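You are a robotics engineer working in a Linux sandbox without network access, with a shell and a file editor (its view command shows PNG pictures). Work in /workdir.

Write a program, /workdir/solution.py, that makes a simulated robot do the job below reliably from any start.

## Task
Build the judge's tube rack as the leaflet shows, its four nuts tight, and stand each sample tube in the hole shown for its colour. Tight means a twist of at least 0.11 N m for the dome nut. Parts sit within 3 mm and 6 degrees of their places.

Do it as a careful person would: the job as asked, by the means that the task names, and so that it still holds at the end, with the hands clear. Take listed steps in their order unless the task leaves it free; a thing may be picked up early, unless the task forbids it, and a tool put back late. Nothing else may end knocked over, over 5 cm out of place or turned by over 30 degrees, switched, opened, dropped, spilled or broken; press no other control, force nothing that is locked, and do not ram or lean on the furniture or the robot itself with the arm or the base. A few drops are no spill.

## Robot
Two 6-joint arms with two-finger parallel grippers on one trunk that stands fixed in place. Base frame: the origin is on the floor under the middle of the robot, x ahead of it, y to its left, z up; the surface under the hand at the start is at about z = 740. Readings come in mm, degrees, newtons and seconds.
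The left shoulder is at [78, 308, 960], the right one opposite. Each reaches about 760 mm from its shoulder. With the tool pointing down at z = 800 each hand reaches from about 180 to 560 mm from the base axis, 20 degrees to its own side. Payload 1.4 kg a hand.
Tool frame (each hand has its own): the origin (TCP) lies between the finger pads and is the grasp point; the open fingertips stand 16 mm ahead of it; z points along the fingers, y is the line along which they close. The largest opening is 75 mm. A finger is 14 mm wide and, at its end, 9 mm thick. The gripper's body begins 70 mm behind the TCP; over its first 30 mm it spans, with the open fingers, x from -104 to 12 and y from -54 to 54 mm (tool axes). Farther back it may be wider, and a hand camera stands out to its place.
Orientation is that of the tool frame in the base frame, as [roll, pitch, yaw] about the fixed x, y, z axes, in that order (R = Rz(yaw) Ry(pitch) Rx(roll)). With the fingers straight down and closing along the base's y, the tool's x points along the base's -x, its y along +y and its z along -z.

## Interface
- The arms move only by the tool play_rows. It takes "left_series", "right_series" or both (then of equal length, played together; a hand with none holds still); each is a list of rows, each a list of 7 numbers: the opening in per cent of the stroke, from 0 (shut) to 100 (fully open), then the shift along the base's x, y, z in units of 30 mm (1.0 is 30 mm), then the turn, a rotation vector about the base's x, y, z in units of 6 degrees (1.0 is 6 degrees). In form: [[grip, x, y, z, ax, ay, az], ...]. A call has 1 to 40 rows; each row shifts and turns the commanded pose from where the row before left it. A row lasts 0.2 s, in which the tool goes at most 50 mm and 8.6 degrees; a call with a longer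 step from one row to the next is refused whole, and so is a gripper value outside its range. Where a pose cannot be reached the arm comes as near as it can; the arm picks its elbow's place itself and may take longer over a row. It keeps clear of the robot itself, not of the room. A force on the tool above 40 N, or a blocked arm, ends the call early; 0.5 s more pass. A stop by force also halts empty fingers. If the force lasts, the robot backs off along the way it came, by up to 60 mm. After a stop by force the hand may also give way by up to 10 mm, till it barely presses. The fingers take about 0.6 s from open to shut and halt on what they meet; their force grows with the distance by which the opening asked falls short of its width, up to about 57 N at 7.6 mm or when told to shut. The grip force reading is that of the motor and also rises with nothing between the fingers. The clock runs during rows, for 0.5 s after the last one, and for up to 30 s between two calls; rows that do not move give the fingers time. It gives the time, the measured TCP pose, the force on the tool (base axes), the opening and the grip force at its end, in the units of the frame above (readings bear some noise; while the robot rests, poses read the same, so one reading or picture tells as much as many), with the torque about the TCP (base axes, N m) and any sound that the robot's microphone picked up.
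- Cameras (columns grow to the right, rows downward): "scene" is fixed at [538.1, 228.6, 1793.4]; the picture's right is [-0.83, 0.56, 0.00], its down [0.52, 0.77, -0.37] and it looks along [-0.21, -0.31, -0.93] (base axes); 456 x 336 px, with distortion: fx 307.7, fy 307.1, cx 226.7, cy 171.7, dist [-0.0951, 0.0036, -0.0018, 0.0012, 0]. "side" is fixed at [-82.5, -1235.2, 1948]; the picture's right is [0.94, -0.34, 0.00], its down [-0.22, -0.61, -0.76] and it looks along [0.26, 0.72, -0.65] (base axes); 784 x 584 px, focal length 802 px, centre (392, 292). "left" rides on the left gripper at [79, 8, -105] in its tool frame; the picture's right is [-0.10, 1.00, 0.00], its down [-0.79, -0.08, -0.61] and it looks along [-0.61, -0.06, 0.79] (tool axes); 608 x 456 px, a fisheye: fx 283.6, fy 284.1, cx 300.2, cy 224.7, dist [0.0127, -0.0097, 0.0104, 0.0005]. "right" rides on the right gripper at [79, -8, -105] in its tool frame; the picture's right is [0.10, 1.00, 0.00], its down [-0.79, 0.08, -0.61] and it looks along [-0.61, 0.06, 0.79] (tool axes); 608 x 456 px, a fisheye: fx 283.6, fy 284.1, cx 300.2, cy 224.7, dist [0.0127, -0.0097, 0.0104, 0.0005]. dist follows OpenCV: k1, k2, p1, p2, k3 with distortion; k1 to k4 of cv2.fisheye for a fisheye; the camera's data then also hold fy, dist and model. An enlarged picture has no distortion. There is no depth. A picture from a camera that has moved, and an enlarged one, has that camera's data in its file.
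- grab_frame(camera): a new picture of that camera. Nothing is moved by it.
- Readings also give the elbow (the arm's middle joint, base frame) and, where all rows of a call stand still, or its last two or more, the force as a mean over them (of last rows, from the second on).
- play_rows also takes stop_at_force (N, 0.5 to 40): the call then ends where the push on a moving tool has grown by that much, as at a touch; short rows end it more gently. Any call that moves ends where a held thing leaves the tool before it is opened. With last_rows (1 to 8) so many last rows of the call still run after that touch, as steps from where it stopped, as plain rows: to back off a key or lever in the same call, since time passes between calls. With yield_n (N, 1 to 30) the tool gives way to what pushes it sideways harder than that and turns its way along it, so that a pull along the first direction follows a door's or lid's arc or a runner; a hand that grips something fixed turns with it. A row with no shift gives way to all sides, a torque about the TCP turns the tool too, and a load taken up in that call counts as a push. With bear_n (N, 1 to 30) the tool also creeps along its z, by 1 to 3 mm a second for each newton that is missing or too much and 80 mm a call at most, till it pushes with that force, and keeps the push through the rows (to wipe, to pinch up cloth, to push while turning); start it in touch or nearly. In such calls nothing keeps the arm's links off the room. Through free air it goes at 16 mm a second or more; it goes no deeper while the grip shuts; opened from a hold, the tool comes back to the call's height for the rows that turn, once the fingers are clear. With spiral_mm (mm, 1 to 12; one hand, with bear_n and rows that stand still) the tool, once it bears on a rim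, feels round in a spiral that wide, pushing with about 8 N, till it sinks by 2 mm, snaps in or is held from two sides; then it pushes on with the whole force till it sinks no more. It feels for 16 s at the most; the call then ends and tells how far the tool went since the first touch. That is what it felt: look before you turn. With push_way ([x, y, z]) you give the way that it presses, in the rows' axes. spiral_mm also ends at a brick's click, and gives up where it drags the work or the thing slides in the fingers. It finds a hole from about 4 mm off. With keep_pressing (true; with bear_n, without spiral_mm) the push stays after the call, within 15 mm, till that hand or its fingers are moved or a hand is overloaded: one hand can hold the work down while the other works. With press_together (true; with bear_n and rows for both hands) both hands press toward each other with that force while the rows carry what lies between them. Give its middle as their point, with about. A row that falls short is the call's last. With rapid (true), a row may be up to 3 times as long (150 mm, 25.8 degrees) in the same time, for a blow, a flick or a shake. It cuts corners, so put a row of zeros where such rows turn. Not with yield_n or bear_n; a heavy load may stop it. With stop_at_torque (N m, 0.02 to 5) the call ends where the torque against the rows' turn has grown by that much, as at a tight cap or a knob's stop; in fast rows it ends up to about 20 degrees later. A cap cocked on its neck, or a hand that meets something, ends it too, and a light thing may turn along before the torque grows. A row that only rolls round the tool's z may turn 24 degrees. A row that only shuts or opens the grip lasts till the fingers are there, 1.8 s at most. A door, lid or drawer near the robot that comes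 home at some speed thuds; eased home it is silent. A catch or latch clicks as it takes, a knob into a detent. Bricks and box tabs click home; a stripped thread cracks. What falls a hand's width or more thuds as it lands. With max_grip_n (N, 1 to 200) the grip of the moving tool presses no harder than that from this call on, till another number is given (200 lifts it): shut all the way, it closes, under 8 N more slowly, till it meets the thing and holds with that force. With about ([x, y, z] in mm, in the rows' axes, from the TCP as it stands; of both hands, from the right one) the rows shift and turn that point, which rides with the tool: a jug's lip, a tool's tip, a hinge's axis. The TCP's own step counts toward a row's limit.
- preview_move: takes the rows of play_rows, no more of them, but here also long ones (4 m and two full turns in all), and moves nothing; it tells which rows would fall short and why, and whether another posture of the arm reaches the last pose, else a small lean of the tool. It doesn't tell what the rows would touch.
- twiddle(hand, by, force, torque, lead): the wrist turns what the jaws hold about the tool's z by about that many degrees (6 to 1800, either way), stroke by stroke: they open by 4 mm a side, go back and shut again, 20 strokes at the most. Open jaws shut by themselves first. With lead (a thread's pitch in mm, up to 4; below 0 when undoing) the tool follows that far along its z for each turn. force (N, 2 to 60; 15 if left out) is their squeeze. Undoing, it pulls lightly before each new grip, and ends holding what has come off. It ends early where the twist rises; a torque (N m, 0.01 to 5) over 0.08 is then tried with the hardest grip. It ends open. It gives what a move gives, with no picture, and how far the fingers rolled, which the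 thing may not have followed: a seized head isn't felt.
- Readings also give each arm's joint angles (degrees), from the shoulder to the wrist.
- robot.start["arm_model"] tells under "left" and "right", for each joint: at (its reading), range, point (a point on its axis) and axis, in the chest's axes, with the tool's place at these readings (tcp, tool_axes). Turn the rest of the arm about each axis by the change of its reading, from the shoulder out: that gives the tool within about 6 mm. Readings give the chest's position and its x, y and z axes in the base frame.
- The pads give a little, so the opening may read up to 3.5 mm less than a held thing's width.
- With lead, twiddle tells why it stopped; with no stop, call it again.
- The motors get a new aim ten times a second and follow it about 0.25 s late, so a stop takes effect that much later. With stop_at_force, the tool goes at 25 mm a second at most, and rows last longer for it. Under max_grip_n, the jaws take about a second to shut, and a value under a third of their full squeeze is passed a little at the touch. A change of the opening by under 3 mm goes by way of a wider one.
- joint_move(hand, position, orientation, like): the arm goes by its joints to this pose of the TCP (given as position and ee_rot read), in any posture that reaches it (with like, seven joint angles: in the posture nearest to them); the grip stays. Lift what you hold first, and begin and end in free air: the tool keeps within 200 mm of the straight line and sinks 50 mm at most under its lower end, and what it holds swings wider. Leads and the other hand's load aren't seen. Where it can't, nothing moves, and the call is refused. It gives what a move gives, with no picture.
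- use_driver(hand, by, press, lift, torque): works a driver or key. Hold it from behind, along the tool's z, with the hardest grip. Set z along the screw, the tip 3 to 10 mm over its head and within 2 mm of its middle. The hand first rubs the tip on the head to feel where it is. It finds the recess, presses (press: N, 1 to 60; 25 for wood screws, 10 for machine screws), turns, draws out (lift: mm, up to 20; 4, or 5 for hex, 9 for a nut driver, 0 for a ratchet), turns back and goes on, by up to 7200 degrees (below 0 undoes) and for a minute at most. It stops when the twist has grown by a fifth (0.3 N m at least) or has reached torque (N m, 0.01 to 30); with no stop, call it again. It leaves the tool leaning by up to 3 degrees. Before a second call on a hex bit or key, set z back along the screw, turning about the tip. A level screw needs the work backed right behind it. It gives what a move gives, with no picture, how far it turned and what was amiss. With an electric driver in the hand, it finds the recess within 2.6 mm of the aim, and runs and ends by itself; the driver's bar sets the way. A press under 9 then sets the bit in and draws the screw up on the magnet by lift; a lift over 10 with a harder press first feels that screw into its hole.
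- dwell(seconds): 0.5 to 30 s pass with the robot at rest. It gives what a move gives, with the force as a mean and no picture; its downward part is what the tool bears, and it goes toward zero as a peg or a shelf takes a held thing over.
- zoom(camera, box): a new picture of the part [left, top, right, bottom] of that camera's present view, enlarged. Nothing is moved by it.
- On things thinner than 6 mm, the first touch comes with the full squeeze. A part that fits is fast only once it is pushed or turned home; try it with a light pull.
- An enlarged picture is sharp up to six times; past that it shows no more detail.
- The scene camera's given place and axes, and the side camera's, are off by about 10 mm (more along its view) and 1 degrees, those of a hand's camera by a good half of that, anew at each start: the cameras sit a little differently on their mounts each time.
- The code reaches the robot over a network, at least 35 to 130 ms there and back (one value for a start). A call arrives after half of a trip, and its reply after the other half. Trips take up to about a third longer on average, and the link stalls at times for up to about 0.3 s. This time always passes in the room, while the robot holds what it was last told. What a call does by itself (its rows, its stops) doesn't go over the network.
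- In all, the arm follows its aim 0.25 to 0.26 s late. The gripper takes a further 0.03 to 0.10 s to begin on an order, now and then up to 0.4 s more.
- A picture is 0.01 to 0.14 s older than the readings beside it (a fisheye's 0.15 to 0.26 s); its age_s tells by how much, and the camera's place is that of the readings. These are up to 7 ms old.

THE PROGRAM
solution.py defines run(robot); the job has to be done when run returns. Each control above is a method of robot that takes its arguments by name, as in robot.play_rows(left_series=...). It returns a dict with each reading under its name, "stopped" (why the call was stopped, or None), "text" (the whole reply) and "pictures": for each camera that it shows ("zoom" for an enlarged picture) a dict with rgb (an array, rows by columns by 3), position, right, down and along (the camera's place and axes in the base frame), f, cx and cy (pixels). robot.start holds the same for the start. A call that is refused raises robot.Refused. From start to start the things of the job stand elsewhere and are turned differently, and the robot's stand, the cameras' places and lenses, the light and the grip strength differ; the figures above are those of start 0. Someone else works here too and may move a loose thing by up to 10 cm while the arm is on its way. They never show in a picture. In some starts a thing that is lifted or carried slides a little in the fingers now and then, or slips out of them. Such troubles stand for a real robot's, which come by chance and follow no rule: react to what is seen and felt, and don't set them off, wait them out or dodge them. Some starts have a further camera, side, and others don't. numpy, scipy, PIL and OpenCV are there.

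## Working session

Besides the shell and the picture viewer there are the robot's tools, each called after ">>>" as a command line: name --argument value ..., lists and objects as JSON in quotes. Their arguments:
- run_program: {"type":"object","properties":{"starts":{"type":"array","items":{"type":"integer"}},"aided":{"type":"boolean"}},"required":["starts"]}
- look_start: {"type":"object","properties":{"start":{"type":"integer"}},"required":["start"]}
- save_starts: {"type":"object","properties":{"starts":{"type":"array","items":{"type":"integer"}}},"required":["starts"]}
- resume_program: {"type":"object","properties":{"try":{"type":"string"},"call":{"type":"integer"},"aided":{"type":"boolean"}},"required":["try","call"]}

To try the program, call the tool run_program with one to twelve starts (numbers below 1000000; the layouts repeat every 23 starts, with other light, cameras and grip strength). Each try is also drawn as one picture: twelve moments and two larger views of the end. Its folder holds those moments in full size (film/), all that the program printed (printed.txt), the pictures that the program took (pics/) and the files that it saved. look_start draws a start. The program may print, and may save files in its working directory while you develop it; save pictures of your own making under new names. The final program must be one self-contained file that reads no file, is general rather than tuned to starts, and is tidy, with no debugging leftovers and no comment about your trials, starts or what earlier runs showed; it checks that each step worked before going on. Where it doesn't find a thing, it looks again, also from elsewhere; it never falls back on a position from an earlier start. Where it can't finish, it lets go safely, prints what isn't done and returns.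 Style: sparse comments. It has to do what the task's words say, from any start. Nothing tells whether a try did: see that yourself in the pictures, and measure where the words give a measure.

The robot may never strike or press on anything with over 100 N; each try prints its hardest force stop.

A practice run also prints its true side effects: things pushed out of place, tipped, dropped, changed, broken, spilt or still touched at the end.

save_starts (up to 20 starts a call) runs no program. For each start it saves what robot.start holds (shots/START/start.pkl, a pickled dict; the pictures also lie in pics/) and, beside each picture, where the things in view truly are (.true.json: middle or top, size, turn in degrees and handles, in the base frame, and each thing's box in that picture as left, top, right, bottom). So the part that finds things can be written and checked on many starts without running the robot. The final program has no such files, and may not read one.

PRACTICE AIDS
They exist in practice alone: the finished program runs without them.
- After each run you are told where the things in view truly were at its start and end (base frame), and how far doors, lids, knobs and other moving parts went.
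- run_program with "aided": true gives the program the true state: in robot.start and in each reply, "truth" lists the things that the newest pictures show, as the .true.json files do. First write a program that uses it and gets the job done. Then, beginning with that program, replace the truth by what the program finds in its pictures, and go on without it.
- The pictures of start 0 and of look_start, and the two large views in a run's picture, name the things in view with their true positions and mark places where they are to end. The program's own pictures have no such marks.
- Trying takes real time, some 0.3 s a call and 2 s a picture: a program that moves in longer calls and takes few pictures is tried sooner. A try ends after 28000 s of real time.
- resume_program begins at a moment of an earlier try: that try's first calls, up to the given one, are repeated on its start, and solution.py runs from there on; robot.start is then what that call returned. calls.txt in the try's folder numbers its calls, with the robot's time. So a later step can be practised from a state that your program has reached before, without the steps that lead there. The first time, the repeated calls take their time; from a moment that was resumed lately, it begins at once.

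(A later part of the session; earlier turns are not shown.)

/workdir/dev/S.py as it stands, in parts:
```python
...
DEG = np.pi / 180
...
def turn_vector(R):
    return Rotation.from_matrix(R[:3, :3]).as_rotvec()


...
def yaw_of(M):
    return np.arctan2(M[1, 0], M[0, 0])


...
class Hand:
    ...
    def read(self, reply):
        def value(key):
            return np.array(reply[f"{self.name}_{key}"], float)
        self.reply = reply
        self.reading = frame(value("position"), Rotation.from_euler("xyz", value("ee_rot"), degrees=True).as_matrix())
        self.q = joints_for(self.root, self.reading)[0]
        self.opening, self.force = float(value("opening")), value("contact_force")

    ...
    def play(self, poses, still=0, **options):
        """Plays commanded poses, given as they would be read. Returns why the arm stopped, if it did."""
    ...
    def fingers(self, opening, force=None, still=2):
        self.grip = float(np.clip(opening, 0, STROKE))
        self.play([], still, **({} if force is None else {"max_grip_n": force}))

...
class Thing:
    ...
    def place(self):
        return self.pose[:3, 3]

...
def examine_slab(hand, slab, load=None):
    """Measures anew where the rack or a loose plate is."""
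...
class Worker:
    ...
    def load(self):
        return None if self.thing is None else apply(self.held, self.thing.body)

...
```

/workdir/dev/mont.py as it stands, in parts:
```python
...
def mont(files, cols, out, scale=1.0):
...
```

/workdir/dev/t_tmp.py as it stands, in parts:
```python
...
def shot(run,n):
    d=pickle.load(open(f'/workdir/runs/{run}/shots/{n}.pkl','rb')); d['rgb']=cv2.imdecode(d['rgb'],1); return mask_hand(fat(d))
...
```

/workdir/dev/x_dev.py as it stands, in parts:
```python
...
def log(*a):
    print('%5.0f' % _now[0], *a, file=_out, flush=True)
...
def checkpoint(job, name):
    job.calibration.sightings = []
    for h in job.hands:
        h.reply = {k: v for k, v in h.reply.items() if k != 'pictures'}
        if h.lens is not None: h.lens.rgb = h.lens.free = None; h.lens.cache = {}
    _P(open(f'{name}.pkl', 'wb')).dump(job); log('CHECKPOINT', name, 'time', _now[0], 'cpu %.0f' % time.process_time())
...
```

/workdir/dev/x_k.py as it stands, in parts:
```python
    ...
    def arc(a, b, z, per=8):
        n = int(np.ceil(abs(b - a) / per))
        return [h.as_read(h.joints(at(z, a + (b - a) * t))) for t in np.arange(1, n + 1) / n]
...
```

```bash
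cd /workdir; cat src/i_work.py; cat dev/x_dev.py dev/x_j.py dev/x_k.py dev/build.py; grep -v "stroke" runs/023_start26/log.txt | cut -c1-200 | head -40
```

```text
# ---------------------------------------------------------------- looking round

VIEWS = {  # x, y, z, heading, lean, roll
    "left": [(340, 140, 950, 50, -15, 20), (270, 160, 960, -15, 25, -20), (250, -50, 925, 0, 25, -5),
             (470, -90, 955, 0, 35, -30), (530, 50, 930, 10, 30, 15), (460, 80, 985, -60, 25, 0),
             (500, 180, 945, -35, 50, 30), (550, 70, 940, -60, 40, 35), (390, 320, 965, -90, -20, 25),
             (530, 440, 955, -30, 20, 15), (490, 430, 925, -45, 40, 5), (330, 460, 965, -65, 5, 15),
             (320, 460, 960, -35, 25, 30), (230, 460, 945, -20, 40, -5)],
    "right": [(470, -330, 935, 65, 35, 25), (360, -470, 950, 30, 50, -15), (440, -470, 930, 65, 15, -5),
              (470, -310, 930, 85, -20, -30), (420, -190, 940, 90, 25, -20), (510, -260, 940, 75, 40, -5),
              (510, -320, 1000, 55, 35, -35), (560, -140, 940, 65, 45, -30), (490, 40, 950, 25, 30, 30),
              (420, 40, 955, -10, 30, -35), (380, 30, 1020, 30, 25, 10), (360, 10, 935, 55, 45, 15),
              (260, 30, 945, -5, 30, -25), (270, -110, 935, 0, 30, 15)]}


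class Lost(Trouble):
    """A thing is not where it was thought to be."""


def parking(hand):
    return frame((270, 470 * hand.side, 990), facing(hand.side * 30 * DEG))


def look_round(hand, offset):
    pictures = []
    for view in VIEWS[hand.name]:
        hand.swing([hand.joints(frame(view[:3] + offset, facing(*np.array(view[3:]) * DEG)))], still=3)
        pictures.append(hand.look())
    hand.swing([hand.joints(parking(hand))])
    return pictures


def locate_resting(picture, pose, outline, reach):
    """Fits the outline of a thing that rests on level ground."""
    ground = frame(pose[:3, 3])
    score, moved = locate(picture, [ground], moved_outline(outline, inv(ground) @ pose), reach, (4, 4, 0.5, 0.1, 0.1, 15), ground)
    return score, moved @ inv(ground) @ pose


def examine_part(hand, part, scene):
    """Looks closely at a small part, to tell what it is and how it rests."""
    picture = mask_hand(hand.zoom(part.middle, 38))
    grounds = {scene.ground(point) for point in corners(frame(part.middle), 9, 9)}
    found = []
    for lying in (part.lying, not part.lying):
        for z in grounds:
            place = picture.at_height(picture.project(np.r_[part.middle[:2], scene.ground(part.middle)]), z)
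            for kind, (_, pose) in guesses([picture], place, 8.75, lying).items():
                score, pose = locate_resting(picture, pose, OUTLINES[kind], 1)
                found.append((score + 0.06 * (kind != "short") - 0.05 * lying, kind, pose))
        score, kind, pose = max(found, key=lambda option: option[0])
        if score > 0.72:
            break
    if score < 0.55:
        raise Lost("a small part is not where it was")
    part.kind, part.pose = kind, pose


def examine_slab(hand, slab, load=None):
    """Measures anew where the rack or a loose plate is."""
    picture = mask_hand(hand.look())
    if load is not None:
        picture.hide(apply(picture.tool, load))
    resting = flat((*slab.place[:2], BASE_TOP if slab.kind == "base" else slab.place[2]), yaw_of(slab.pose))
    for reach, spins in ((3, (0,)), (20, range(-12, 13, 4))):
        score, pose = locate(picture, [resting @ flat((0, 0, 0), a * DEG) for a in spins], slab.outline, reach,
                             (3 * reach, 3 * reach, 2, 0.6, 0.6, reach), resting)
        if score > (0.5 if slab.kind == "base" else 0.35):
            slab.pose = pose
            return
    raise Lost(f"the {slab.kind} is not where it was")


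def examine_tube(hand, tube):
    picture = mask_hand(hand.zoom(apply(tube.pose, EZ * 105), 30))
    score, tube.pose = locate_resting(tube.channel(picture), tube.pose, tube.outline, 8)
    if score < 0.35:
        raise Lost("a tube is not where it was")


def examine_held(hand, thing, held):
    """Measures how a thing sits in the fingers. Returns its pose in the tool's axes."""
    pose = hand.tool @ held
    if thing.kind in ("plate", "base"):
        picture, spread = mask_hand(hand.look()), (2, 2, 1.5, 2, 2, 1.5)
    else:
        length = SIZES[thing.kind][0]
        picture, spread = mask_hand(hand.zoom(apply(pose, EZ * length / 2), length / 2 + 12)), (1, 1, 1, 1.5, 1.5, 8)
    score, fitted = locate(picture, [pose], thing.outline, 2, spread, pose)
    return inv(hand.tool) @ fitted if score > 0.5 else held


# ---------------------------------------------------------------- picking and placing

def clear_above(hand, M, relief, opening, load=None, least=0):
    """The lowest pose above a given one that has room all round, or else the highest in reach."""
    found = M
    for height in range(10, 200, 10):
        cost, q = posture_cost(hand, shifted(M, EZ * height))
        if cost == np.inf:
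            break
        found = shifted(M, EZ * height)
        if height >= least and clearance(hand, q, relief, opening, load, found) == MARGINS[0]:
            break
    return found


def short_of(hand, M):
    return hand.tool[2, 3] - M[2, 3]


class Worker:
    def __init__(self, robot):
        self.hands = [Hand(robot, name) for name in ("left", "right")]
        self.scene, self.calibration = Scene(), Calibration(self.hands)
        self.surveys = 0
        self.hand = self.thing = self.held = None

    @property
    def load(self):
        return None if self.thing is None else apply(self.held, self.thing.body)

    def rise(self, hand, least=0):
        relief = self.scene.relief(self.thing)
        self.carry(hand.glide(clear_above(hand, hand.tool, relief, max(hand.grip, hand.opening), self.load, least)))

    def carry(self, stopped=None):
        """Checks that what the hand held is still in it."""
        if self.thing and self.hand.opening < self.gripped - 4:
            self.thing = None
            raise Lost("a part slipped out of the fingers")
        if stopped:
            raise Trouble("the arm was stopped")

    def park(self, hand):
        if not hand.parked:
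            self.rise(hand)
            travel(hand, parking(hand), self.scene.relief())
            hand.parked = True

    def use(self, hand):
        for other in self.hands:
            if other is not hand:
                self.park(other)
        self.hand, hand.parked = hand, False

    def survey(self):
        """Looks over the table with both hands' cameras, from a little elsewhere each time."""
        for hand in self.hands:
            if self.surveys:
                self.park(hand)
            hand.grip, hand.parked = STROKE, True
            hand.swing([hand.joints(parking(hand))])
        offset = turn(EZ * 2.4 * self.surveys) @ np.array([22, 0, 12]) * (self.surveys > 0)
        pictures = [picture for hand in self.hands for picture in look_round(hand, offset)]
        self.surveys += 1
        self.take_in(pictures)

    def take_in(self, pictures):
        if self.scene.rack:
            self.scene.take_in_slabs([mask_hand(picture) for picture in pictures])
        else:
            self.calibration.begin(pictures)
            self.calibration.refine(pictures, self.scene.take_in_slabs(pictures), 10)
        if self.scene.rack:
            self.scene.take_in_rest(pictures)

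    def examine(self, hand, thing):
        if thing.kind in ("base", "plate"):
            examine_slab(hand, thing)
        elif thing.kind == "tube":
            examine_tube(hand, thing)
        else:
            examine_part(hand, thing, self.scene)

    def pick(self, thing, plan):
        """Picks a thing up. Returns False if a closer look calls for another plan."""
        hand, hold, relief = plan.hand, plan.hold, self.scene.relief()
        self.use(hand)
        hand.grip = plan.pick.opening
        over = clear_above(hand, plan.pick.pose @ hold.tool, relief, hand.grip, least=60)
        travel(hand, over, relief)
        hand.play([], 1)
        before = copy.copy(thing)
        self.examine(hand, thing)
        if (thing.kind, thing.lying) != (before.kind, before.lying) or norm(thing.middle - before.middle) > 12:
            return False
        near = [pose for pose in alike(thing) if apart(pose, plan.pick.pose)[1] < 32 * DEG]
        stance = best_stance(hand, hold.tool, near, self.scene.relief(thing), [hand.grip])
        if stance.pose is None:
            return False
        grasp = stance.pose @ hold.tool
        self.carry(hand.glide(shifted(grasp, over[:3, 3] - (plan.pick.pose @ hold.tool)[:3, 3]), still=0))
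        self.carry(hand.glide(shifted(grasp, EZ * 22)))
        hand.trim(shifted(grasp, EZ * 22), 1.0)
        self.carry(hand.onward(grasp, still=2))
        if short_of(hand, grasp) > 5:
            raise Trouble("the fingers met something on their way down")
        hand.trim(grasp, 0.7, 2)
        self.held = inv(hand.tool) @ stance.pose
        self.held[1, 3] = inv(hold.tool)[1, 3]
        hand.fingers(0, hold.force)
        if not -3.8 < hand.opening - hold.width < 3:
            hand.fingers(stance.opening)
            raise Trouble(f"the fingers missed the {thing.kind}")
        self.thing, self.gripped = thing, hand.opening
        self.scene.loose = [other for other in self.scene.loose if other is not thing]
        self.rise(hand, 20)
        return True

    def let_go(self, opening):
        self.hand.fingers(opening)
        self.thing = None

    def hover(self, goal, hold, height):
        """Brings the held thing over its goal, measuring both. Returns the stance there."""
        hand = self.hand
        stance = goal.stance(hand, hold)
        if stance.pose is None:
            raise Trouble(f"the {goal.kind} cannot reach its place in this grip")
        spin = inv(goal.pose) @ stance.pose
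        relief = self.scene.relief(self.thing)
        self.carry(travel(hand, clear_above(hand, shifted(stance.pose @ inv(self.held), EZ * height), relief, hand.opening, self.load),
                          relief, self.load))
        for _ in range(3):
            aim = shifted(goal.pose @ spin @ inv(self.held), EZ * height)
            self.carry(hand.glide(aim, still=2))
            hand.trim(aim, 1.0, 1)
            hand.play([], 1)
            self.held = examine_held(hand, self.thing, self.held)
            if goal.on_rack:
                examine_slab(hand, self.scene.rack, self.load)
            length, angle = apart(hand.tool @ self.held, shifted(goal.pose @ spin, EZ * height))
            if length < 4 and angle < 4 * DEG:
                break
        stance.pose = goal.pose @ spin
        return stance

    def thread_on(self, goal, hold):
        """Lowers the held thing over a rod or into a hole of the rack, and lets go."""
        hand = self.hand
        entry = {"plate": ROD_TIP + 4, "tube": 60}.get(goal.kind, ROD_TIP) - goal.local[2, 3]
        for offset in ((0, 0), (0, 0), (2, 0), (-2, 0), (0, 2), (0, -2)):
            stance = self.hover(goal, hold, entry + 10)
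            seat = stance.pose @ frame((*offset, 0)) @ inv(self.held)
            hand.trim(shifted(seat, EZ * (entry + 3)), 0.4)
            probe = shifted(seat, EZ * (entry - 9))
            self.carry(hand.onward(probe, 5, 2))
            if short_of(hand, probe) < 3:
                break
            self.carry(hand.glide(shifted(seat, EZ * (entry + 10))))
        else:
            raise Trouble(f"the {goal.kind} does not go in")
        end = shifted(seat, EZ * (stance.drop + 1))
        self.carry(hand.onward(end, 10, 2))
        self.let_go(stance.opening)
        self.scene.rack.parts.append(Thing(goal.kind, goal.local))
        self.rise(hand, 30)
import sys, types, os, traceback
_mod = sys.modules.setdefault(__name__, types.ModuleType(__name__))
_out = open('log.txt', 'a'); _n = [0]; _now = [0.0]
def log(*a):
    print('%5.0f' % _now[0], *a, file=_out, flush=True)
def _who(k=2):
    f = sys._getframe(k); names = []
    while f and len(names) < 2:
        if not f.f_code.co_name.startswith(('_', '<', 'locate')): names.append(f.f_code.co_name)
        f = f.f_back
    return '.'.join(names[::-1])
_locate = locate
def locate(picture, poses, outline, reach, spread, expected=None):
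    score, pose = _locate(picture, poses, outline, reach, spread, expected)
    ref = poses[0] if expected is None else expected; _n[0] += 1
    log(' fit%03d' % _n[0], _who(), 'pic%d' % getattr(picture, 'number', -1), '%.2f' % score, (unstep(inv(ref) @ pose) / (1, 1, 1, DEG, DEG, DEG)).round(1))
    os.makedirs('fits', exist_ok=True); cv2.imwrite('fits/%03d.jpg' % _n[0], draw(picture, [(pose, outline)]))
    return score, pose
_picture = Hand.picture
def _pic(self, data):
    p = _picture(self, data); os.makedirs('shots', exist_ok=True); p.number = len(os.listdir('shots'))
    pickle.dump(slim(p) | dict(rgb=cv2.imencode('.png', p.rgb)[1]), open('shots/%d.pkl' % p.number, 'wb')); return p
Hand.picture = _pic
_read = Hand.read
def _rd(self, reply):
    _read(self, reply); _now[0] = reply['time']
    if hasattr(self, 'aim'):
        log('  ', self.name[0], _who(3), self.tool[:3, 3].round(1), 'lag', (self.reading[:3, 3] - getattr(self, '_goal', self.aim)[:3, 3]).round(1), 'F', self.force.round(0), 'Mz %.2f' % reply[self.name + '_moment'][2], 'op', self.opening, reply['stopped'] or '')
Hand.read = _rd
_rows = Hand.rows
def _rw(self, poses):
    self._goal = poses[-1]; return _rows(self, poses)
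Hand.rows = _rw
class _P(pickle.Pickler):
    def persistent_id(self, o):
        if o is _robot[0]: return 'robot'
        if isinstance(o, type) and o.__module__ == __name__: return 'class ' + o.__name__
class _U(pickle.Unpickler):
    def persistent_load(self, k): return _robot[0] if k == 'robot' else globals()[k[6:]]
_robot = [None]
def checkpoint(job, name):
    job.calibration.sightings = []
    for h in job.hands:
        h.reply = {k: v for k, v in h.reply.items() if k != 'pictures'}
        if h.lens is not None: h.lens.rgb = h.lens.free = None; h.lens.cache = {}
    _P(open(f'{name}.pkl', 'wb')).dump(job); log('CHECKPOINT', name, 'time', _now[0], 'cpu %.0f' % time.process_time())
def restore(robot, path):
    _robot[0] = robot; return _U(open(path, 'rb')).load()
def from_survey(robot, cls, n):
    _robot[0] = robot; job = cls(robot); hands, _ = load_state(f'/workdir/runs/019_start{n}/state.pkl', robot)
    for h, g in zip(job.hands, hands): h.__dict__.update({k: v for k, v in g.__dict__.items() if k in ('slack', 'grip', 'reading', 'q', 'aim', 'opening')}); h.parked = True
    pics = [fat(d, job.hands) for d in pickle.load(open(f'/workdir/runs/019_start{n}/log.pkl', 'rb'))]
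    for h in job.hands: h.lens = copy.copy(next(p for p in pics if p.hand is h))
    job.surveys = 1; job.take_in(pics); return job
START = int(os.getcwd().split('start')[-1].split('_')[0]) if 'start' in os.getcwd() else 0
def run(robot):
    job = from_survey(robot, Worker, START); sc = job.scene
    checkpoint(job, 'c0'); k = 0
    for kind, z, drops in (('short', 0, (0, 15, 30, 45)), ('plate', 18, (0,)), ('long', 18, (0, 15)), ('plate', 60, (0,))):
        for seat in [frame(EZ * z)] if kind == 'plate' else [frame(c + EZ * z) for c in RODS]:
            while True:
                t = min([t for t in sc.loose if t.kind == kind] or [t for t in sc.loose if t.kind == 'nut'], key=lambda t: t.place[0] if t.kind == kind else t.score)
                t.kind = kind
                goal = Goal(sc, t, seat, True, drops); p = plan_move(job.hands, t, sc.relief(t), goal)
                log('PLAN', kind, t.place.round(), p.hand.name, p.cost)
                if job.pick(t, p): break
            job.thread_on(goal, p.hold)
            job.hand.play([], 1); examine_slab(job.hand, sc.rack)
            if kind != 'plate':
                pose = sc.rack.pose @ seat; z_ = mask_hand(job.hand.zoom(apply(pose, EZ * SIZES[kind][0] / 2), 30))
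                locate(z_, [pose], OUTLINES[kind], 2, (1, 1, 1, .5, .5, 1), pose)
            k += 1; checkpoint(job, f'c{k}')
def run(robot):
    job = restore(robot, '/workdir/runs/022_start26/c2.pkl'); sc = job.scene; h = job.hands[1]
    rod = min(RODS, key=lambda c: norm(apply(sc.rack.pose, c) - h.root)); foot = apply(sc.rack.pose, rod + EZ * 60); held = job.held
    A = 115; z = 2.0
    at = lambda z, a: flat(foot + EZ * z, a * DEG) @ inv(held)
    def shot(tag, z0):
        h.play([], 1); p = mask_hand(h.zoom(foot + EZ * 12, 24))
        s, M = locate(p, [flat(foot + EZ * z0, a * DEG) for a in range(0, 60, 6)], nut_outline, 3, (2, 2, 3, 3, 3, 10))
        examine_slab(h, sc.rack)
        log(tag, 'nut', (M[:3, 3] - foot).round(2), 'yaw %.0f' % (yaw_of(M) / DEG % 60), 'rack', sc.rack.place.round(1), '%.1f' % (yaw_of(sc.rack.pose) / DEG))
    def arc(a, b, z, per=8):
        n = int(np.ceil(abs(b - a) / per))
        return [h.as_read(h.joints(at(z, a + (b - a) * t))) for t in np.arange(1, n + 1) / n]
    for k in range(9):
        h.play(arc(A - 120, A, z), 1); h.fingers(0, 20)
        h.play(arc(A, A - .1, z - 2), 1); tight = False
        for a in range(A, A - 120, -15):
            h.play(arc(a, a - 15, z - 2), 2)
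            m = h.reply['right_moment'][2]
            log('stroke', k, a - 15, 'behind %.1f' % (turn_vector(h.reading[:3, :3] @ h.aim[:3, :3].T)[2] / DEG), 'Mz', m, 'op', h.opening, h.reply['right_grip_force'], [l for l in h.reply['text'].split('\n') if 'sound' in l or 'heard' in l])
            tight |= m > .12
        h.play(arc(A - 120, A - 120.1, z), 1); h.fingers(24); shot('loose', z); z = max(z - .27, .5)
        checkpoint(job, f'c{k}')
        if tight: break
import glob,sys,os
os.chdir('/workdir')
s=''.join(open(f).read() for f in sorted(glob.glob('src/*.py')))
open('dev/S.py','w').write(s)
for t in sys.argv[1:]: s+='\n\n'+open(t).read()
open('solution.py','w').write(s)
  739    r run [ 344.  -160.2  832. ] lag [ 0.9  0.6 -0.3] F [2. 1. 1.] Mz -0.04 op 23.5 
  741    r run.fingers [ 342.7 -161.9  832.1] lag [-0.9  0.1 -0.1] F [-1. -2.  0.] Mz 0.00 op 14.8 
  742    r run [ 342.3 -161.7  831.8] lag [-0.9 -0.8  1.6] F [0. 0. 3.] Mz -0.03 op 14.8 
  743    r run [ 342.7 -162.5  832. ] lag [-0.4 -1.5  1.8] F [-2. -2.  2.] Mz 0.01 op 14.8 
  745    r run [ 342.3 -162.2  831.8] lag [-0.7 -1.   1.7] F [-4.  0.  2.] Mz -0.06 op 14.8 
  746    r run [ 342.2 -161.7  831.7] lag [-0.6 -0.5  1.6] F [-3. -3.  0.] Mz 0.05 op 14.8 
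  747    r run [ 342.2 -161.7  831.7] lag [-0.4 -0.4  1.6] F [-3. -1.  2.] Mz 0.01 op 14.8 
  749    r run [ 342.  -161.9  831.8] lag [-0.5 -0.5  1.6] F [-2. -1.  1.] Mz 0.04 op 14.8 
  750    r run [ 341.9 -162.1  831.6] lag [-0.3 -0.7  1.5] F [-0. -1.  4.] Mz 0.04 op 14.8 
  752    r run [ 341.6 -161.5  831.7] lag [-0.5 -0.2  1.5] F [-3. -1.  1.] Mz 0.06 op 14.8 
  753    r run [ 342.2 -161.9  831.6] lag [ 0.2 -0.7  1.5] F [-5. -3.  1.] Mz 0.02 op 14.8 
  754    r run [ 341.8 -161.1  831.6] lag [-0.1  0.1 -0.6] F [-2. -1. -2.] Mz 0.04 op 14.8 
  755    r run.fingers [ 343.5 -160.   832. ] lag [ 1.7  1.2 -0.1] F [ 0. -0. -0.] Mz 0.02 op 23.6 
  756    r run.shot [ 343.5 -160.   832. ] lag [ 1.7  1.2 -0.1] F [0. 1. 0.] Mz 0.01 op 23.6 
  756  fit001 run.shot pic0 0.78 [-0.6 -0.1 -0.5 -0.2 -0.  55.5]
  756  fit002 shot.examine_slab pic1 0.80 [0.1 0.8 0.8 0.8 0.  0.1]
  756 loose nut [-0.63 -0.06  1.5 ] yaw 55 rack [ 405.9 -146.9  751.8] 175.7
  756 CHECKPOINT c0 time 756.2 cpu 2
  761    r run [ 344.2 -159.4  832.2] lag [1.1 1.4 0.1] F [ 2.  1. -2.] Mz -0.03 op 23.6 
  762    r run.fingers [ 342.8 -161.5  832.1] lag [-0.9  0.5  0.1] F [-3. -2.  0.] Mz 0.00 op 14.6 
  763    r run [ 342.5 -161.4  831.8] lag [-0.7 -0.5  2. ] F [2. 0. 5.] Mz 0.01 op 14.6 
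  765    r run [ 342.7 -161.8  832.1] lag [-0.4 -0.8  2.2] F [-1. -0.  1.] Mz 0.03 op 14.6 
  766    r run [ 342.6 -161.9  831.9] lag [-0.4 -0.7  2. ] F [-3. -0.  2.] Mz 0.04 op 14.6 
  768    r run [ 342.2 -161.8  831.8] lag [-0.6 -0.6  1.9] F [-2. -1.  2.] Mz 0.04 op 14.6 
  769    r run [ 342.2 -162.2  831.8] lag [-0.5 -0.8  1.8] F [-4.  0.  2.] Mz 0.06 op 14.6 
  770    r run [ 342.  -161.8  831.7] lag [-0.5 -0.4  1.7] F [-2. -1.  2.] Mz 0.01 op 14.6 
  772    r run [ 342.  -161.7  831.8] lag [-0.2 -0.3  1.8] F [1. 0. 2.] Mz 0.01 op 14.6 
  773    r run [ 341.9 -161.4  831.8] lag [-0.2 -0.1  1.9] F [-3. -2.  0.] Mz 0.04 op 14.6 
  775    r run [ 342.1 -161.5  831.9] lag [ 0.2 -0.3  1.9] F [1. 1. 0.] Mz 0.05 op 14.6 
  776    r run [ 342.  -160.9  832.2] lag [0.1 0.3 0.2] F [ 2.  0. -5.] Mz 0.03 op 14.6 
  777    r run.fingers [ 342.6 -160.7  832.6] lag [0.8 0.5 0.7] F [ 0. -1. -2.] Mz 0.02 op 23.6 
  778    r run.shot [ 342.7 -160.6  832.6] lag [0.9 0.6 0.7] F [-0. -1. -0.] Mz 0.03 op 23.6 
  778  fit003 run.shot pic2 0.79 [-0.5 -0.2 -0.4 -0.4  0.1 55.6]
  778  fit004 shot.examine_slab pic3 0.79 [-0.3 -0.2  0.6  0.8 -0.   0.1]
  778 loose nut [-0.47 -0.22  1.36] yaw 56 rack [ 406.2 -146.8  751.6] 175.8
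  778 CHECKPOINT c1 time 777.7 cpu 3
  782    r run [ 343.9 -160.8  831.7] lag [ 0.7  0.1 -0.1] F [2. 2. 0.] Mz 0.00 op 23.6 
  784    r run.fingers [ 343.2 -162.2  832.1] lag [-0.5 -0.2  0.3] F [1. 1. 0.] Mz 0.00 op 14.6 
  785    r run [ 342.6 -161.6  831.7] lag [-0.5 -0.7  2. ] F [2. 1. 4.] Mz 0.01 op 14.6 
  786    r run [ 343.1 -162.7  831.8] lag [ 0.  -1.7  2.1] F [0. 0. 5.] Mz 0.01 op 14.6 
```

```bash
cd /workdir; grep "loose nut" runs/023_start26/log.txt; cat dev/x_common.py; cat runs/023_start26/printed.txt | tail -30; ls runs/023_start26 runs/023_start26/fits; cat dev/mont.py
```

```text
  756 loose nut [-0.63 -0.06  1.5 ] yaw 55 rack [ 405.9 -146.9  751.8] 175.7
  778 loose nut [-0.47 -0.22  1.36] yaw 56 rack [ 406.2 -146.8  751.6] 175.8
  799 loose nut [ 0.28 -0.27  1.13] yaw 55 rack [ 407.1 -146.9  751.7] 175.6
  821 loose nut [-0.25 -0.45  1.08] yaw 56 rack [ 406.7 -147.3  751.4] 175.4
  843 loose nut [ 0.1  -0.5   0.34] yaw 55 rack [ 406.8 -147.4  751.5] 175.5
  864 loose nut [ 0.54 -0.26 -1.09] yaw 60 rack [ 407.5 -147.4  751.4] 175.4
  886 loose nut [-0.09 -0.32 -0.29] yaw 56 rack [ 406.9 -147.1  751.8] 175.6
  908 loose nut [-0.2  -0.83 -0.49] yaw 56 rack [ 406.9 -147.6  751.5] 175.5
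  930 loose nut [-0.51 -0.38 -0.05] yaw 57 rack [ 407.  -147.4  751.3] 175.6
import pickle, time
np.set_printoptions(precision=2, suppress=True, linewidth=160)
def truths(r, name):
    t = r['truth']; out = {}
    for v in (t.values() if isinstance(t, dict) else [t]):
        for o in (v['things'] if isinstance(v, dict) else v):
            if name in o['name']: out[tuple(o['centre'])] = o
    return list(out.values())
def save_state(name, hands, **more):
    pickle.dump(dict(hands=[{k: v for k, v in h.__dict__.items() if k not in ('robot', 'model')} | {'scaled': h.model.scaled} for h in hands], **more), open(name, 'wb'))
def load_state(name, robot):
    d = pickle.load(open(name, 'rb')); hands = [Hand(robot, n) for n in ('left', 'right')]
    for h, s in zip(hands, d['hands']):
        s = dict(s); h.model.set(s.pop('scaled')); h.__dict__.update(s)
    return hands, d
def slim(p):
    return dict(rgb=p.rgb, focal=p.focal, centre=p.centre, lens=p.lens, pose=p.pose, q=p.q, causes=p.causes, hand=p.hand.name, opening=p.opening, tool=p.tool)
def fat(d, hands=None):
    data = dict(rgb=d['rgb'], f=d['focal'][0], fy=d['focal'][1], cx=d['centre'][0], cy=d['centre'][1], position=d['pose'][:3, 3], right=d['pose'][:3, 0], down=d['pose'][:3, 1], along=d['pose'][:3, 2])
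    if d['lens'] is not None: data.update(model='fisheye', dist=d['lens'][:4][::-1])
    p = Picture(data); p.q, p.causes, p.opening, p.tool = d['q'], d['causes'], d['opening'], d['tool']
    if hands:
        p.hand = hands[d['hand'] == 'right']; p.tool = p.hand.model.frames(p.q, p.causes)[6]; p.pose = p.tool @ p.hand.model.mount
    return p
def draw(p, items, scale=1):
    im = cv2.resize(p.rgb[:, :, ::-1], None, fx=scale, fy=scale, interpolation=cv2.INTER_CUBIC)
    for pose, outline in items:
        rows = seen_from(p, pose, outline)
        if not len(rows): continue
        uv, _ = lay_over(p, pose, rows)
        for u, ok in zip(uv, p.shows(uv)):
            cv2.circle(im, np.int32(np.clip((u + .5) * scale - .5, -999, 9999) * 16), 12, (0, 0, 255) if ok else (255, 200, 0), -1, cv2.LINE_AA, 4)
    return im
LOG = []
def note(tag, p):
    LOG.append(slim(p) | dict(tag=tag)); pickle.dump(LOG, open('log.pkl', 'wb')); return p
def say(tag, h):
    r = h.reply; n = h.name
    print(tag, 't%.0f' % r['time'], h.tool[:3, 3].round(1), 'F', h.force, 'M', r[n + '_moment'], 'op', h.opening, r[n + '_grip_force'], r['stopped'] or '')
def refit(h, pose, outline, tag='fit', spread=(8, 8, 3, .7, .7, 3), window=5):
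    h.play([], 1); f = mask_hand(note(tag, h.look()))
    new, info = fit(f, pose, outline, spread, window)
    print(tag, unstep(inv(pose) @ new) / (1, 1, 1, DEG, DEG, DEG), np.round(support(f, new, outline), 2)); return new, f
def basic_relief(st):
    r = Relief()
    for k, M in st['marks']:
        r.block(apply(M, SLAB[:, :3]), M[2, 3])
        if k == 'base':
            for c in RODS: r.post(apply(M, c), 3, 819)
    r.block(grid((270, 410), (-265, -100)), 860); r.block(grid((730, 1000), (-60, 390)), 1050)
    return r
runs/023_start26:
c0.pkl
c1.pkl
c2.pkl
c3.pkl
c4.pkl
c5.pkl
c6.pkl
c7.pkl
c8.pkl
calls.txt
film
film.png
fits
log.txt
pics
printed.txt
shots
solution.py

runs/023_start26/fits:
001.jpg
002.jpg
003.jpg
004.jpg
005.jpg
006.jpg
007.jpg
008.jpg
009.jpg
010.jpg
011.jpg
012.jpg
013.jpg
014.jpg
015.jpg
016.jpg
017.jpg
018.jpg
import sys, cv2, numpy as np
def mont(files, cols, out, scale=1.0):
    ims=[cv2.imread(f) if isinstance(f,str) else f for f in files]
    ims=[i for i in ims if i is not None]
    if scale!=1: ims=[cv2.resize(i,None,fx=scale,fy=scale,interpolation=cv2.INTER_CUBIC if scale>1 else cv2.INTER_AREA) for i in ims]
    h=max(i.shape[0] for i in ims); w=max(i.shape[1] for i in ims)
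    rows=(len(ims)+cols-1)//cols
    M=np.zeros((rows*h,cols*w,3),np.uint8)
    for k,i in enumerate(ims):
        r,c=divmod(k,cols); M[r*h:r*h+i.shape[0],c*w:c*w+i.shape[1]]=i
    cv2.imwrite(out,M)
if __name__=='__main__':
    mont(sys.argv[4:],int(sys.argv[2]),sys.argv[1],float(sys.argv[3]))
```

```bash
cd /workdir; cat > dev/t_v.py <<'E'
import pickle,cv2,sys,numpy as np
from mont import mont
run=sys.argv[1]; ims=[cv2.imdecode(pickle.load(open(f'../runs/{run}/shots/{n}.pkl','rb'))['rgb'],1)[:,:,::-1] for n in sys.argv[4:]]
mont(ims,int(sys.argv[2]),'/workdir/dev/v.png',float(sys.argv[3]))
E
cd dev; python3 t_v.py 023_start26 3 0.7 0 4 8 12 14 16; cat ../runs/023_start26/calls.txt | tail -5
```

```text
645 927.6 s play_rows
646 928.9 s play_rows
647 929.7 s play_rows
648 929.8 s zoom
649 930.0 s grab_frame
```

View /workdir/dev/v.png

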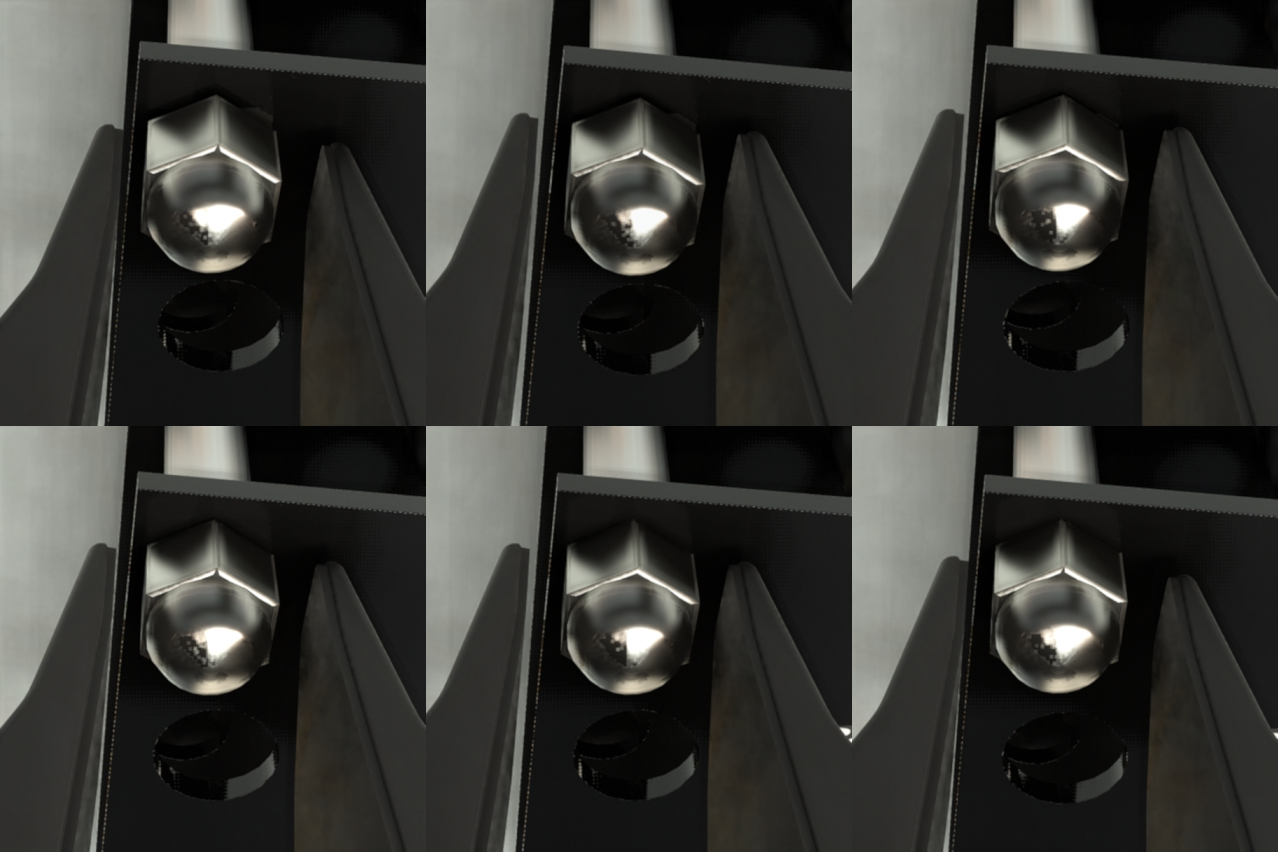

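```bash
cd /workdir; sed -e "s#022_start26/c2.pkl#023_start26/c8.pkl#" -e "s/A = 115; z = 2.0/A = 115; z = 0.5/" -e "s/range(9)/range(6)/" -e "s/tight |= m > .12/tight |= m > .12\n            if m > .3: break/" -e "s/h.play(arc(A - 120, A - 120.1, z), 1)/h.play(arc(a - 15, a - 15.1, z), 1)/" -e "s/max(z - .27, .5)/max(z - .27, 0)/" dev/x_k.py > dev/x_l.py; python3 dev/build.py dev/x_common.py dev/x_dev.py dev/x_l.py; cat dev/x_l.py | tail -12
```

```text
    for k in range(6):
        h.play(arc(A - 120, A, z), 1); h.fingers(0, 20)
        h.play(arc(A, A - .1, z - 2), 1); tight = False
        for a in range(A, A - 120, -15):
            h.play(arc(a, a - 15, z - 2), 2)
            m = h.reply['right_moment'][2]
            log('stroke', k, a - 15, 'behind %.1f' % (turn_vector(h.reading[:3, :3] @ h.aim[:3, :3].T)[2] / DEG), 'Mz', m, 'op', h.opening, h.reply['right_grip_force'], [l for l in h.reply['text'].split('\n') if 'sound' in l or 'heard' in l])
            tight |= m > .12
            if m > .3: break
        h.play(arc(a - 15, a - 15.1, z), 1); h.fingers(24); shot('loose', z); z = max(z - .27, 0)
        checkpoint(job, f'c{k}')
        if tight: break
```

>>> resume_program --try "023_start26" --call 649

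```text
start 26: the program ran to its end; ended at 952 s after 16 calls; force stops 0; side effects: none; picture: runs/024_start26/film.png
truly, at the start (base frame, mm): rack base middle [395.0, -150.0, 779.0], turned 174.0 degrees; short spacer middle [373.0, 41.0, 747.0], turned -143.0 degrees; long spacer middle [338.0, 191.0, 759.0], turned -147.0 degrees; short spacer middle [588.0, 199.0, 747.0], turned -108.0 degrees; long spacer middle [608.0, 32.0, 759.0], turned -111.0 degrees; short spacer middle [316.0, -4.0, 747.0], turned -180.0 degrees; long spacer middle [699.0, 92.0, 759.0], turned 1.0 degrees; short spacer middle [317.0, 108.0, 747.0], turned -4.0 degrees; long spacer middle [677.0, 47.0, 759.0], turned 31.0 degrees; holed acrylic plate middle [526.0, -65.0, 756.0], turned -92.0 degrees; holed acrylic plate middle [616.0, -68.0, 756.0], turned -92.0 degrees; blue-capped sample tube middle [429.0, -319.0, 802.0], turned -107.0 degrees; blue-capped sample tube middle [368.0, -347.0, 802.0], turned -107.0 degrees; green-capped sample tube middle [395.0, -262.0, 802.0], turned -107.0 degrees; green-capped sample tube middle [416.0, -362.0, 802.0], turned -107.0 degrees; yellow-capped sample tube middle [442.0, -276.0, 802.0], turned -107.0 degrees
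truly, at the end (base frame, mm): rack base middle [396.0, -150.0, 779.0], turned 174.0 degrees; short spacer middle [331.0, -170.0, 758.0], turned 167.0 degrees; long spacer middle [456.0, -182.0, 788.0], turned -136.0 degrees; long spacer middle [331.0, -169.0, 788.0], turned -54.0 degrees; short spacer middle [460.0, -145.0, 758.0], turned -86.0 degrees; long spacer middle [335.0, -132.0, 788.0], turned 12.0 degrees; holed acrylic plate middle [396.0, -158.0, 767.0], turned 174.0 degrees; holed acrylic plate middle [395.0, -157.0, 809.0], turned 174.0 degrees; blue-capped sample tube middle [429.0, -319.0, 802.0], turned -107.0 degrees; blue-capped sample tube middle [368.0, -347.0, 802.0], turned -107.0 degrees; green-capped sample tube middle [395.0, -262.0, 802.0], turned -107.0 degrees; green-capped sample tube middle [416.0, -362.0, 802.0], turned -107.0 degrees; yellow-capped sample tube middle [442.0, -276.0, 802.0], turned -107.0 degrees; red-capped sample tube middle [381.0, -304.0, 802.0], turned -107.0 degrees; dome nut middle [672.0, 229.0, 749.0], turned -7.0 degrees; dome nut middle [655.0, 354.0, 749.0], turned -81.0 degrees
```

```bash
cd /workdir; cut -c1-170 runs/024_start26/log.txt; cat runs/024_start26/printed.txt | cut -c1-300 | tail
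```

```text
  934    r run [ 345.  -160.8  831.1] lag [1.5 0.1 1.3] F [1. 0. 1.] Mz -0.07 op 23.5 
  935    r run.fingers [ 343.9 -163.   831.1] lag [-0.2 -1.   1.2] F [3. 0. 0.] Mz 0.03 op 14.9 
  936    r run [ 343.4 -162.4  830.7] lag [-0.2 -1.5  3.1] F [-0. -1.  4.] Mz 0.04 op 14.9 
  938    r run [ 343.5 -163.   830.7] lag [ 0.1 -2.   3. ] F [1. 0. 1.] Mz 0.13 op 14.9 
  938 stroke 0 100 behind 1.0 Mz 0.13 op 14.9 16.8 []
  939    r run [ 342.8 -163.4  830.5] lag [-0.6 -2.3  2.8] F [-1.  1.  0.] Mz 0.18 op 15.0 
  939 stroke 0 85 behind 1.2 Mz 0.18 op 15.0 18.9 []
  940    r run [ 341.9 -163.   830.7] lag [-1.2 -1.6  3.1] F [-0. -0.  2.] Mz 0.10 op 16.6 
  940 stroke 0 70 behind 0.8 Mz 0.1 op 16.6 19.6 []
  942    r run [ 342.5 -162.4  830.4] lag [-0.6 -1.   2.7] F [-3. -1.  2.] Mz 0.09 op 16.6 
  942 stroke 0 55 behind 0.6 Mz 0.09 op 16.6 20.0 []
  944    r run [ 342.2 -161.8  830.9] lag [-0.6 -0.3  3.2] F [-2. -1. -1.] Mz -0.02 op 15.8 
  944 stroke 0 40 behind -0.2 Mz -0.02 op 15.8 16.1 []
  945    r run [ 342.4 -162.   830.6] lag [-0.3 -0.6  2.9] F [4. 1. 2.] Mz 0.18 op 15.2 
  945 stroke 0 25 behind 1.1 Mz 0.18 op 15.2 18.6 []
  947    r run [ 343.2 -161.7  830.4] lag [ 0.8 -0.4  2.7] F [2. 1. 2.] Mz 0.13 op 16.4 
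  947 stroke 0 10 behind 0.9 Mz 0.13 op 16.4 18.7 []
  949    r run [ 342.2 -161.7  830.1] lag [-0.1 -0.5  2.5] F [4. 2. 3.] Mz 0.12 op 16.4 
  949 stroke 0 -5 behind 0.8 Mz 0.12 op 16.4 19.7 []
  950    r run [ 341.9 -161.6  830.3] lag [-0.5 -0.3  0.6] F [ 2.  2. -2.] Mz 0.08 op 16.4 
  951    r run.fingers [ 341.9 -161.7  830.1] lag [-0.4 -0.4  0.5] F [ 1.  2. -0.] Mz 0.05 op 23.4 
  952    r run.shot [ 341.9 -161.7  830.1] lag [-0.4 -0.4  0.5] F [ 1.  2. -2.] Mz 0.01 op 23.4 
  952  fit001 run.shot pic0 0.81 [ 1.6 -0.4 -2.7 -0.5 -1.  30.1]
  952  fit002 shot.examine_slab pic1 0.78 [-0.1  0.4  0.2  0.6 -0.  -0.3]
  952 loose nut [ 1.62 -0.4  -2.23] yaw 30 rack [ 407.1 -147.8  751.2] 175.3
  952 CHECKPOINT c0 time 951.6 cpu 2
```

```bash
cd /workdir; tail -2 runs/024_start26/calls.txt; python3 - <<'E'
s=open('dev/x_l.py').read()
s=s[:s.index('    for k in range(6)')].replace('023_start26/c8','024_start26/c0')
s+='''    h.play(arc(-5, 90, 0), 1); h.fingers(0, 60, 3)
    for a in range(90, 20, -3):
        h.play(arc(a, a - 3, 0), 3)
        m = h.reply['right_moment'][2]
        log('stroke', a - 3, 'behind %.1f' % (turn_vector(h.reading[:3, :3] @ h.aim[:3, :3].T)[2] / DEG), 'Mz', m, 'op', h.opening, h.reply['right_grip_force'], [l for l in h.reply['text'].split('\\n') if 'sound' in l or 'heard' in l])
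        if a % 15 == 3: examine_slab(h, sc.rack); log('stroke rack', sc.rack.place.round(1), '%.1f' % (yaw_of(sc.rack.pose) / DEG))
    log(h.reply['text'])
    h.fingers(24); shot('loose', 0); checkpoint(job, 'c0')
'''
open('dev/x_m.py','w').write(s)
E
python3 dev/build.py dev/x_common.py dev/x_dev.py dev/x_m.py
```

```text
664 951.8 s zoom
665 952.1 s grab_frame
```

>>> resume_program --try "024_start26" --call 665

```text
start 26: the program ran to its end; ended at 996 s after 34 calls; force stops 0; side effects: tr nut is still touched; picture: runs/025_start26/film.png
truly, at the start (base frame, mm): rack base middle [395.0, -150.0, 779.0], turned 174.0 degrees; short spacer middle [373.0, 41.0, 747.0], turned -143.0 degrees; long spacer middle [338.0, 191.0, 759.0], turned -147.0 degrees; short spacer middle [588.0, 199.0, 747.0], turned -108.0 degrees; long spacer middle [608.0, 32.0, 759.0], turned -111.0 degrees; short spacer middle [316.0, -4.0, 747.0], turned -180.0 degrees; long spacer middle [699.0, 92.0, 759.0], turned 1.0 degrees; short spacer middle [317.0, 108.0, 747.0], turned -4.0 degrees; long spacer middle [677.0, 47.0, 759.0], turned 31.0 degrees; holed acrylic plate middle [526.0, -65.0, 756.0], turned -92.0 degrees; holed acrylic plate middle [616.0, -68.0, 756.0], turned -92.0 degrees; blue-capped sample tube middle [429.0, -319.0, 802.0], turned -107.0 degrees; blue-capped sample tube middle [368.0, -347.0, 802.0], turned -107.0 degrees; green-capped sample tube middle [395.0, -262.0, 802.0], turned -107.0 degrees; green-capped sample tube middle [416.0, -362.0, 802.0], turned -107.0 degrees; yellow-capped sample tube middle [442.0, -276.0, 802.0], turned -107.0 degrees
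truly, at the end (base frame, mm): rack base middle [406.0, -177.0, 779.0], turned 142.0 degrees; short spacer middle [340.0, -159.0, 758.0], turned 136.0 degrees; long spacer middle [440.0, -236.0, 788.0], turned -168.0 degrees; long spacer middle [340.0, -159.0, 788.0], turned -86.0 degrees; short spacer middle [463.0, -207.0, 758.0], turned -118.0 degrees; holed acrylic plate middle [402.0, -184.0, 767.0], turned 142.0 degrees; holed acrylic plate middle [401.0, -183.0, 809.0], turned 142.0 degrees; blue-capped sample tube middle [429.0, -320.0, 802.0], turned -107.0 degrees; blue-capped sample tube middle [368.0, -348.0, 802.0], turned -107.0 degrees; green-capped sample tube middle [394.0, -262.0, 802.0], turned -107.0 degrees; green-capped sample tube middle [415.0, -363.0, 802.0], turned -107.0 degrees; yellow-capped sample tube middle [442.0, -277.0, 802.0], turned -107.0 degrees; red-capped sample tube middle [381.0, -305.0, 802.0], turned -107.0 degrees; dome nut middle [672.0, 229.0, 749.0], turned -7.0 degrees; dome nut middle [655.0, 354.0, 749.0], turned -81.0 degrees; dome nut middle [627.0, 66.0, 749.0], turned -2.0 degrees
```

```bash
cd /workdir; grep -v "   r " runs/025_start26/log.txt | cut -c1-170
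```

```text
  958 stroke 87 behind 0.8 Mz 0.16 op 14.3 60.2 []
  960 stroke 84 behind 1.8 Mz 0.18 op 14.3 60.5 []
  961 stroke 81 behind 1.6 Mz 0.19 op 14.3 60.1 []
  963 stroke 78 behind 1.5 Mz 0.29 op 14.3 60.1 []
  964 stroke 75 behind 1.5 Mz 0.25 op 14.3 59.9 []
  964  fit001 run.examine_slab pic0 0.88 [-2.4 -1.1  0.5 -0.8  0.4 -2.4]
  964 stroke rack [ 409.7 -146.9  751.5] 172.8
  966 stroke 72 behind 2.0 Mz 0.31 op 14.3 60.2 []
  967 stroke 69 behind 1.9 Mz 0.26 op 14.3 60.1 []
  969 stroke 66 behind 1.9 Mz 0.32 op 14.3 60.2 []
  970 stroke 63 behind 1.8 Mz 0.32 op 14.4 60.3 []
  972 stroke 60 behind 2.0 Mz 0.33 op 14.4 60.2 []
  972  fit002 run.examine_slab pic1 0.79 [-3.1  1.4  0.2  0.2 -0.1 -3. ]
  972 stroke rack [ 412.6 -148.6  751.2] 169.8
  973 stroke 57 behind 1.8 Mz 0.36 op 14.4 60.1 []
  975 stroke 54 behind 1.6 Mz 0.29 op 14.4 59.5 []
  976 stroke 51 behind 2.2 Mz 0.4 op 14.4 60.0 []
  978 stroke 48 behind 1.9 Mz 0.39 op 14.4 60.0 []
  979 stroke 45 behind 1.8 Mz 0.37 op 14.4 60.6 []
  979  fit003 run.examine_slab pic2 0.32 [-3.7  2.3  0.6  0.3 -0.1 -1.5]
  979  fit004 run.examine_slab pic2 0.77 [-4.6  7.8 -0.  -0.1 -0.1 -9.6]
  979 stroke rack [ 415.7 -157.2  751. ] 160.3
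  981 stroke 42 behind 1.6 Mz 0.36 op 14.4 59.8 []
  983 stroke 39 behind 1.6 Mz 0.29 op 14.4 60.2 []
  984 stroke 36 behind 2.0 Mz 0.38 op 14.4 59.7 []
  986 stroke 33 behind 1.5 Mz 0.31 op 14.4 60.0 []
  987 stroke 30 behind 1.5 Mz 0.29 op 14.4 59.3 []
  987  fit005 run.examine_slab pic3 0.24 [ 0.2 -0.7  1.1  0.1 -0.1  0.1]
  987  fit006 run.examine_slab pic3 0.79 [ -5.5  12.9  -0.1   0.1  -0.3 -11.7]
  987 stroke rack [ 416.6 -171.1  750.9] 148.6
  989 stroke 27 behind 1.8 Mz 0.28 op 14.4 60.0 []
  990 stroke 24 behind 2.1 Mz 0.38 op 14.4 59.6 []
  992 stroke 21 behind 2.6 Mz 0.55 op 14.0 60.0 []
  993 stroke 18 behind 3.0 Mz 0.51 op 14.0 60.0 []
  993 time: 993.2
left_position: [278.2, 468.0, 993.9]
left_ee_rot: [-179.2, 1.0, -150.6]
left_contact_force: [-0.6, -0.7, -0.5]
left_mean force: [-0.42, 0.35, -0.07]
left_moment: [-0.03, 0.0, -0.01]
left_opening: 21.1
left_grip_force: 0.0
left_joint angles: [-36.9, 9.5, 0.0, 91.0, 78.7, 89.1, -7.6]
left_elbow: [110.7, 339.6, 1219.5]
right_position: [337.8, -170.2, 829.9]
right_ee_rot: [178.8, -2.1, -162.7]
right_contact_force: [2.7, 4.1, 2.9]
right_mean force: [3.06, 4.17, 2.6]
right_moment: [0.02, -0.05, 0.51]
right_opening: 14.0
right_grip_force: 60.0
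right_joint angles: [23.4, 27.1, 0.0, 106.8, 48.1, 88.6, 6.1]
right_elbow: [188.9, -245.1, 1194.3]
right joints allow a turn about the tool's z of: [110.0, -130.0]
chest position: [0.1, 0.1, 959.9]
chest axes: [[1.0, 0.0, 0.0], [0.0, 1.0, -0.0001], [0.0, 0.0001, 1.0]]
  995  fit007 run.shot pic4 0.28 [ 3.2 -0.7  0.3 -0.8 -0.8 21.1]
  995  fit008 shot.examine_slab pic5 0.81 [ 0.8  3.1  0.9 -0.1  0.1 -3. ]
  995 loose nut [ 3.18 -0.66  0.27] yaw 21 rack [ 414.3 -173.4  751.9] 145.6
  995 CHECKPOINT c0 time 995.2 cpu 3
```

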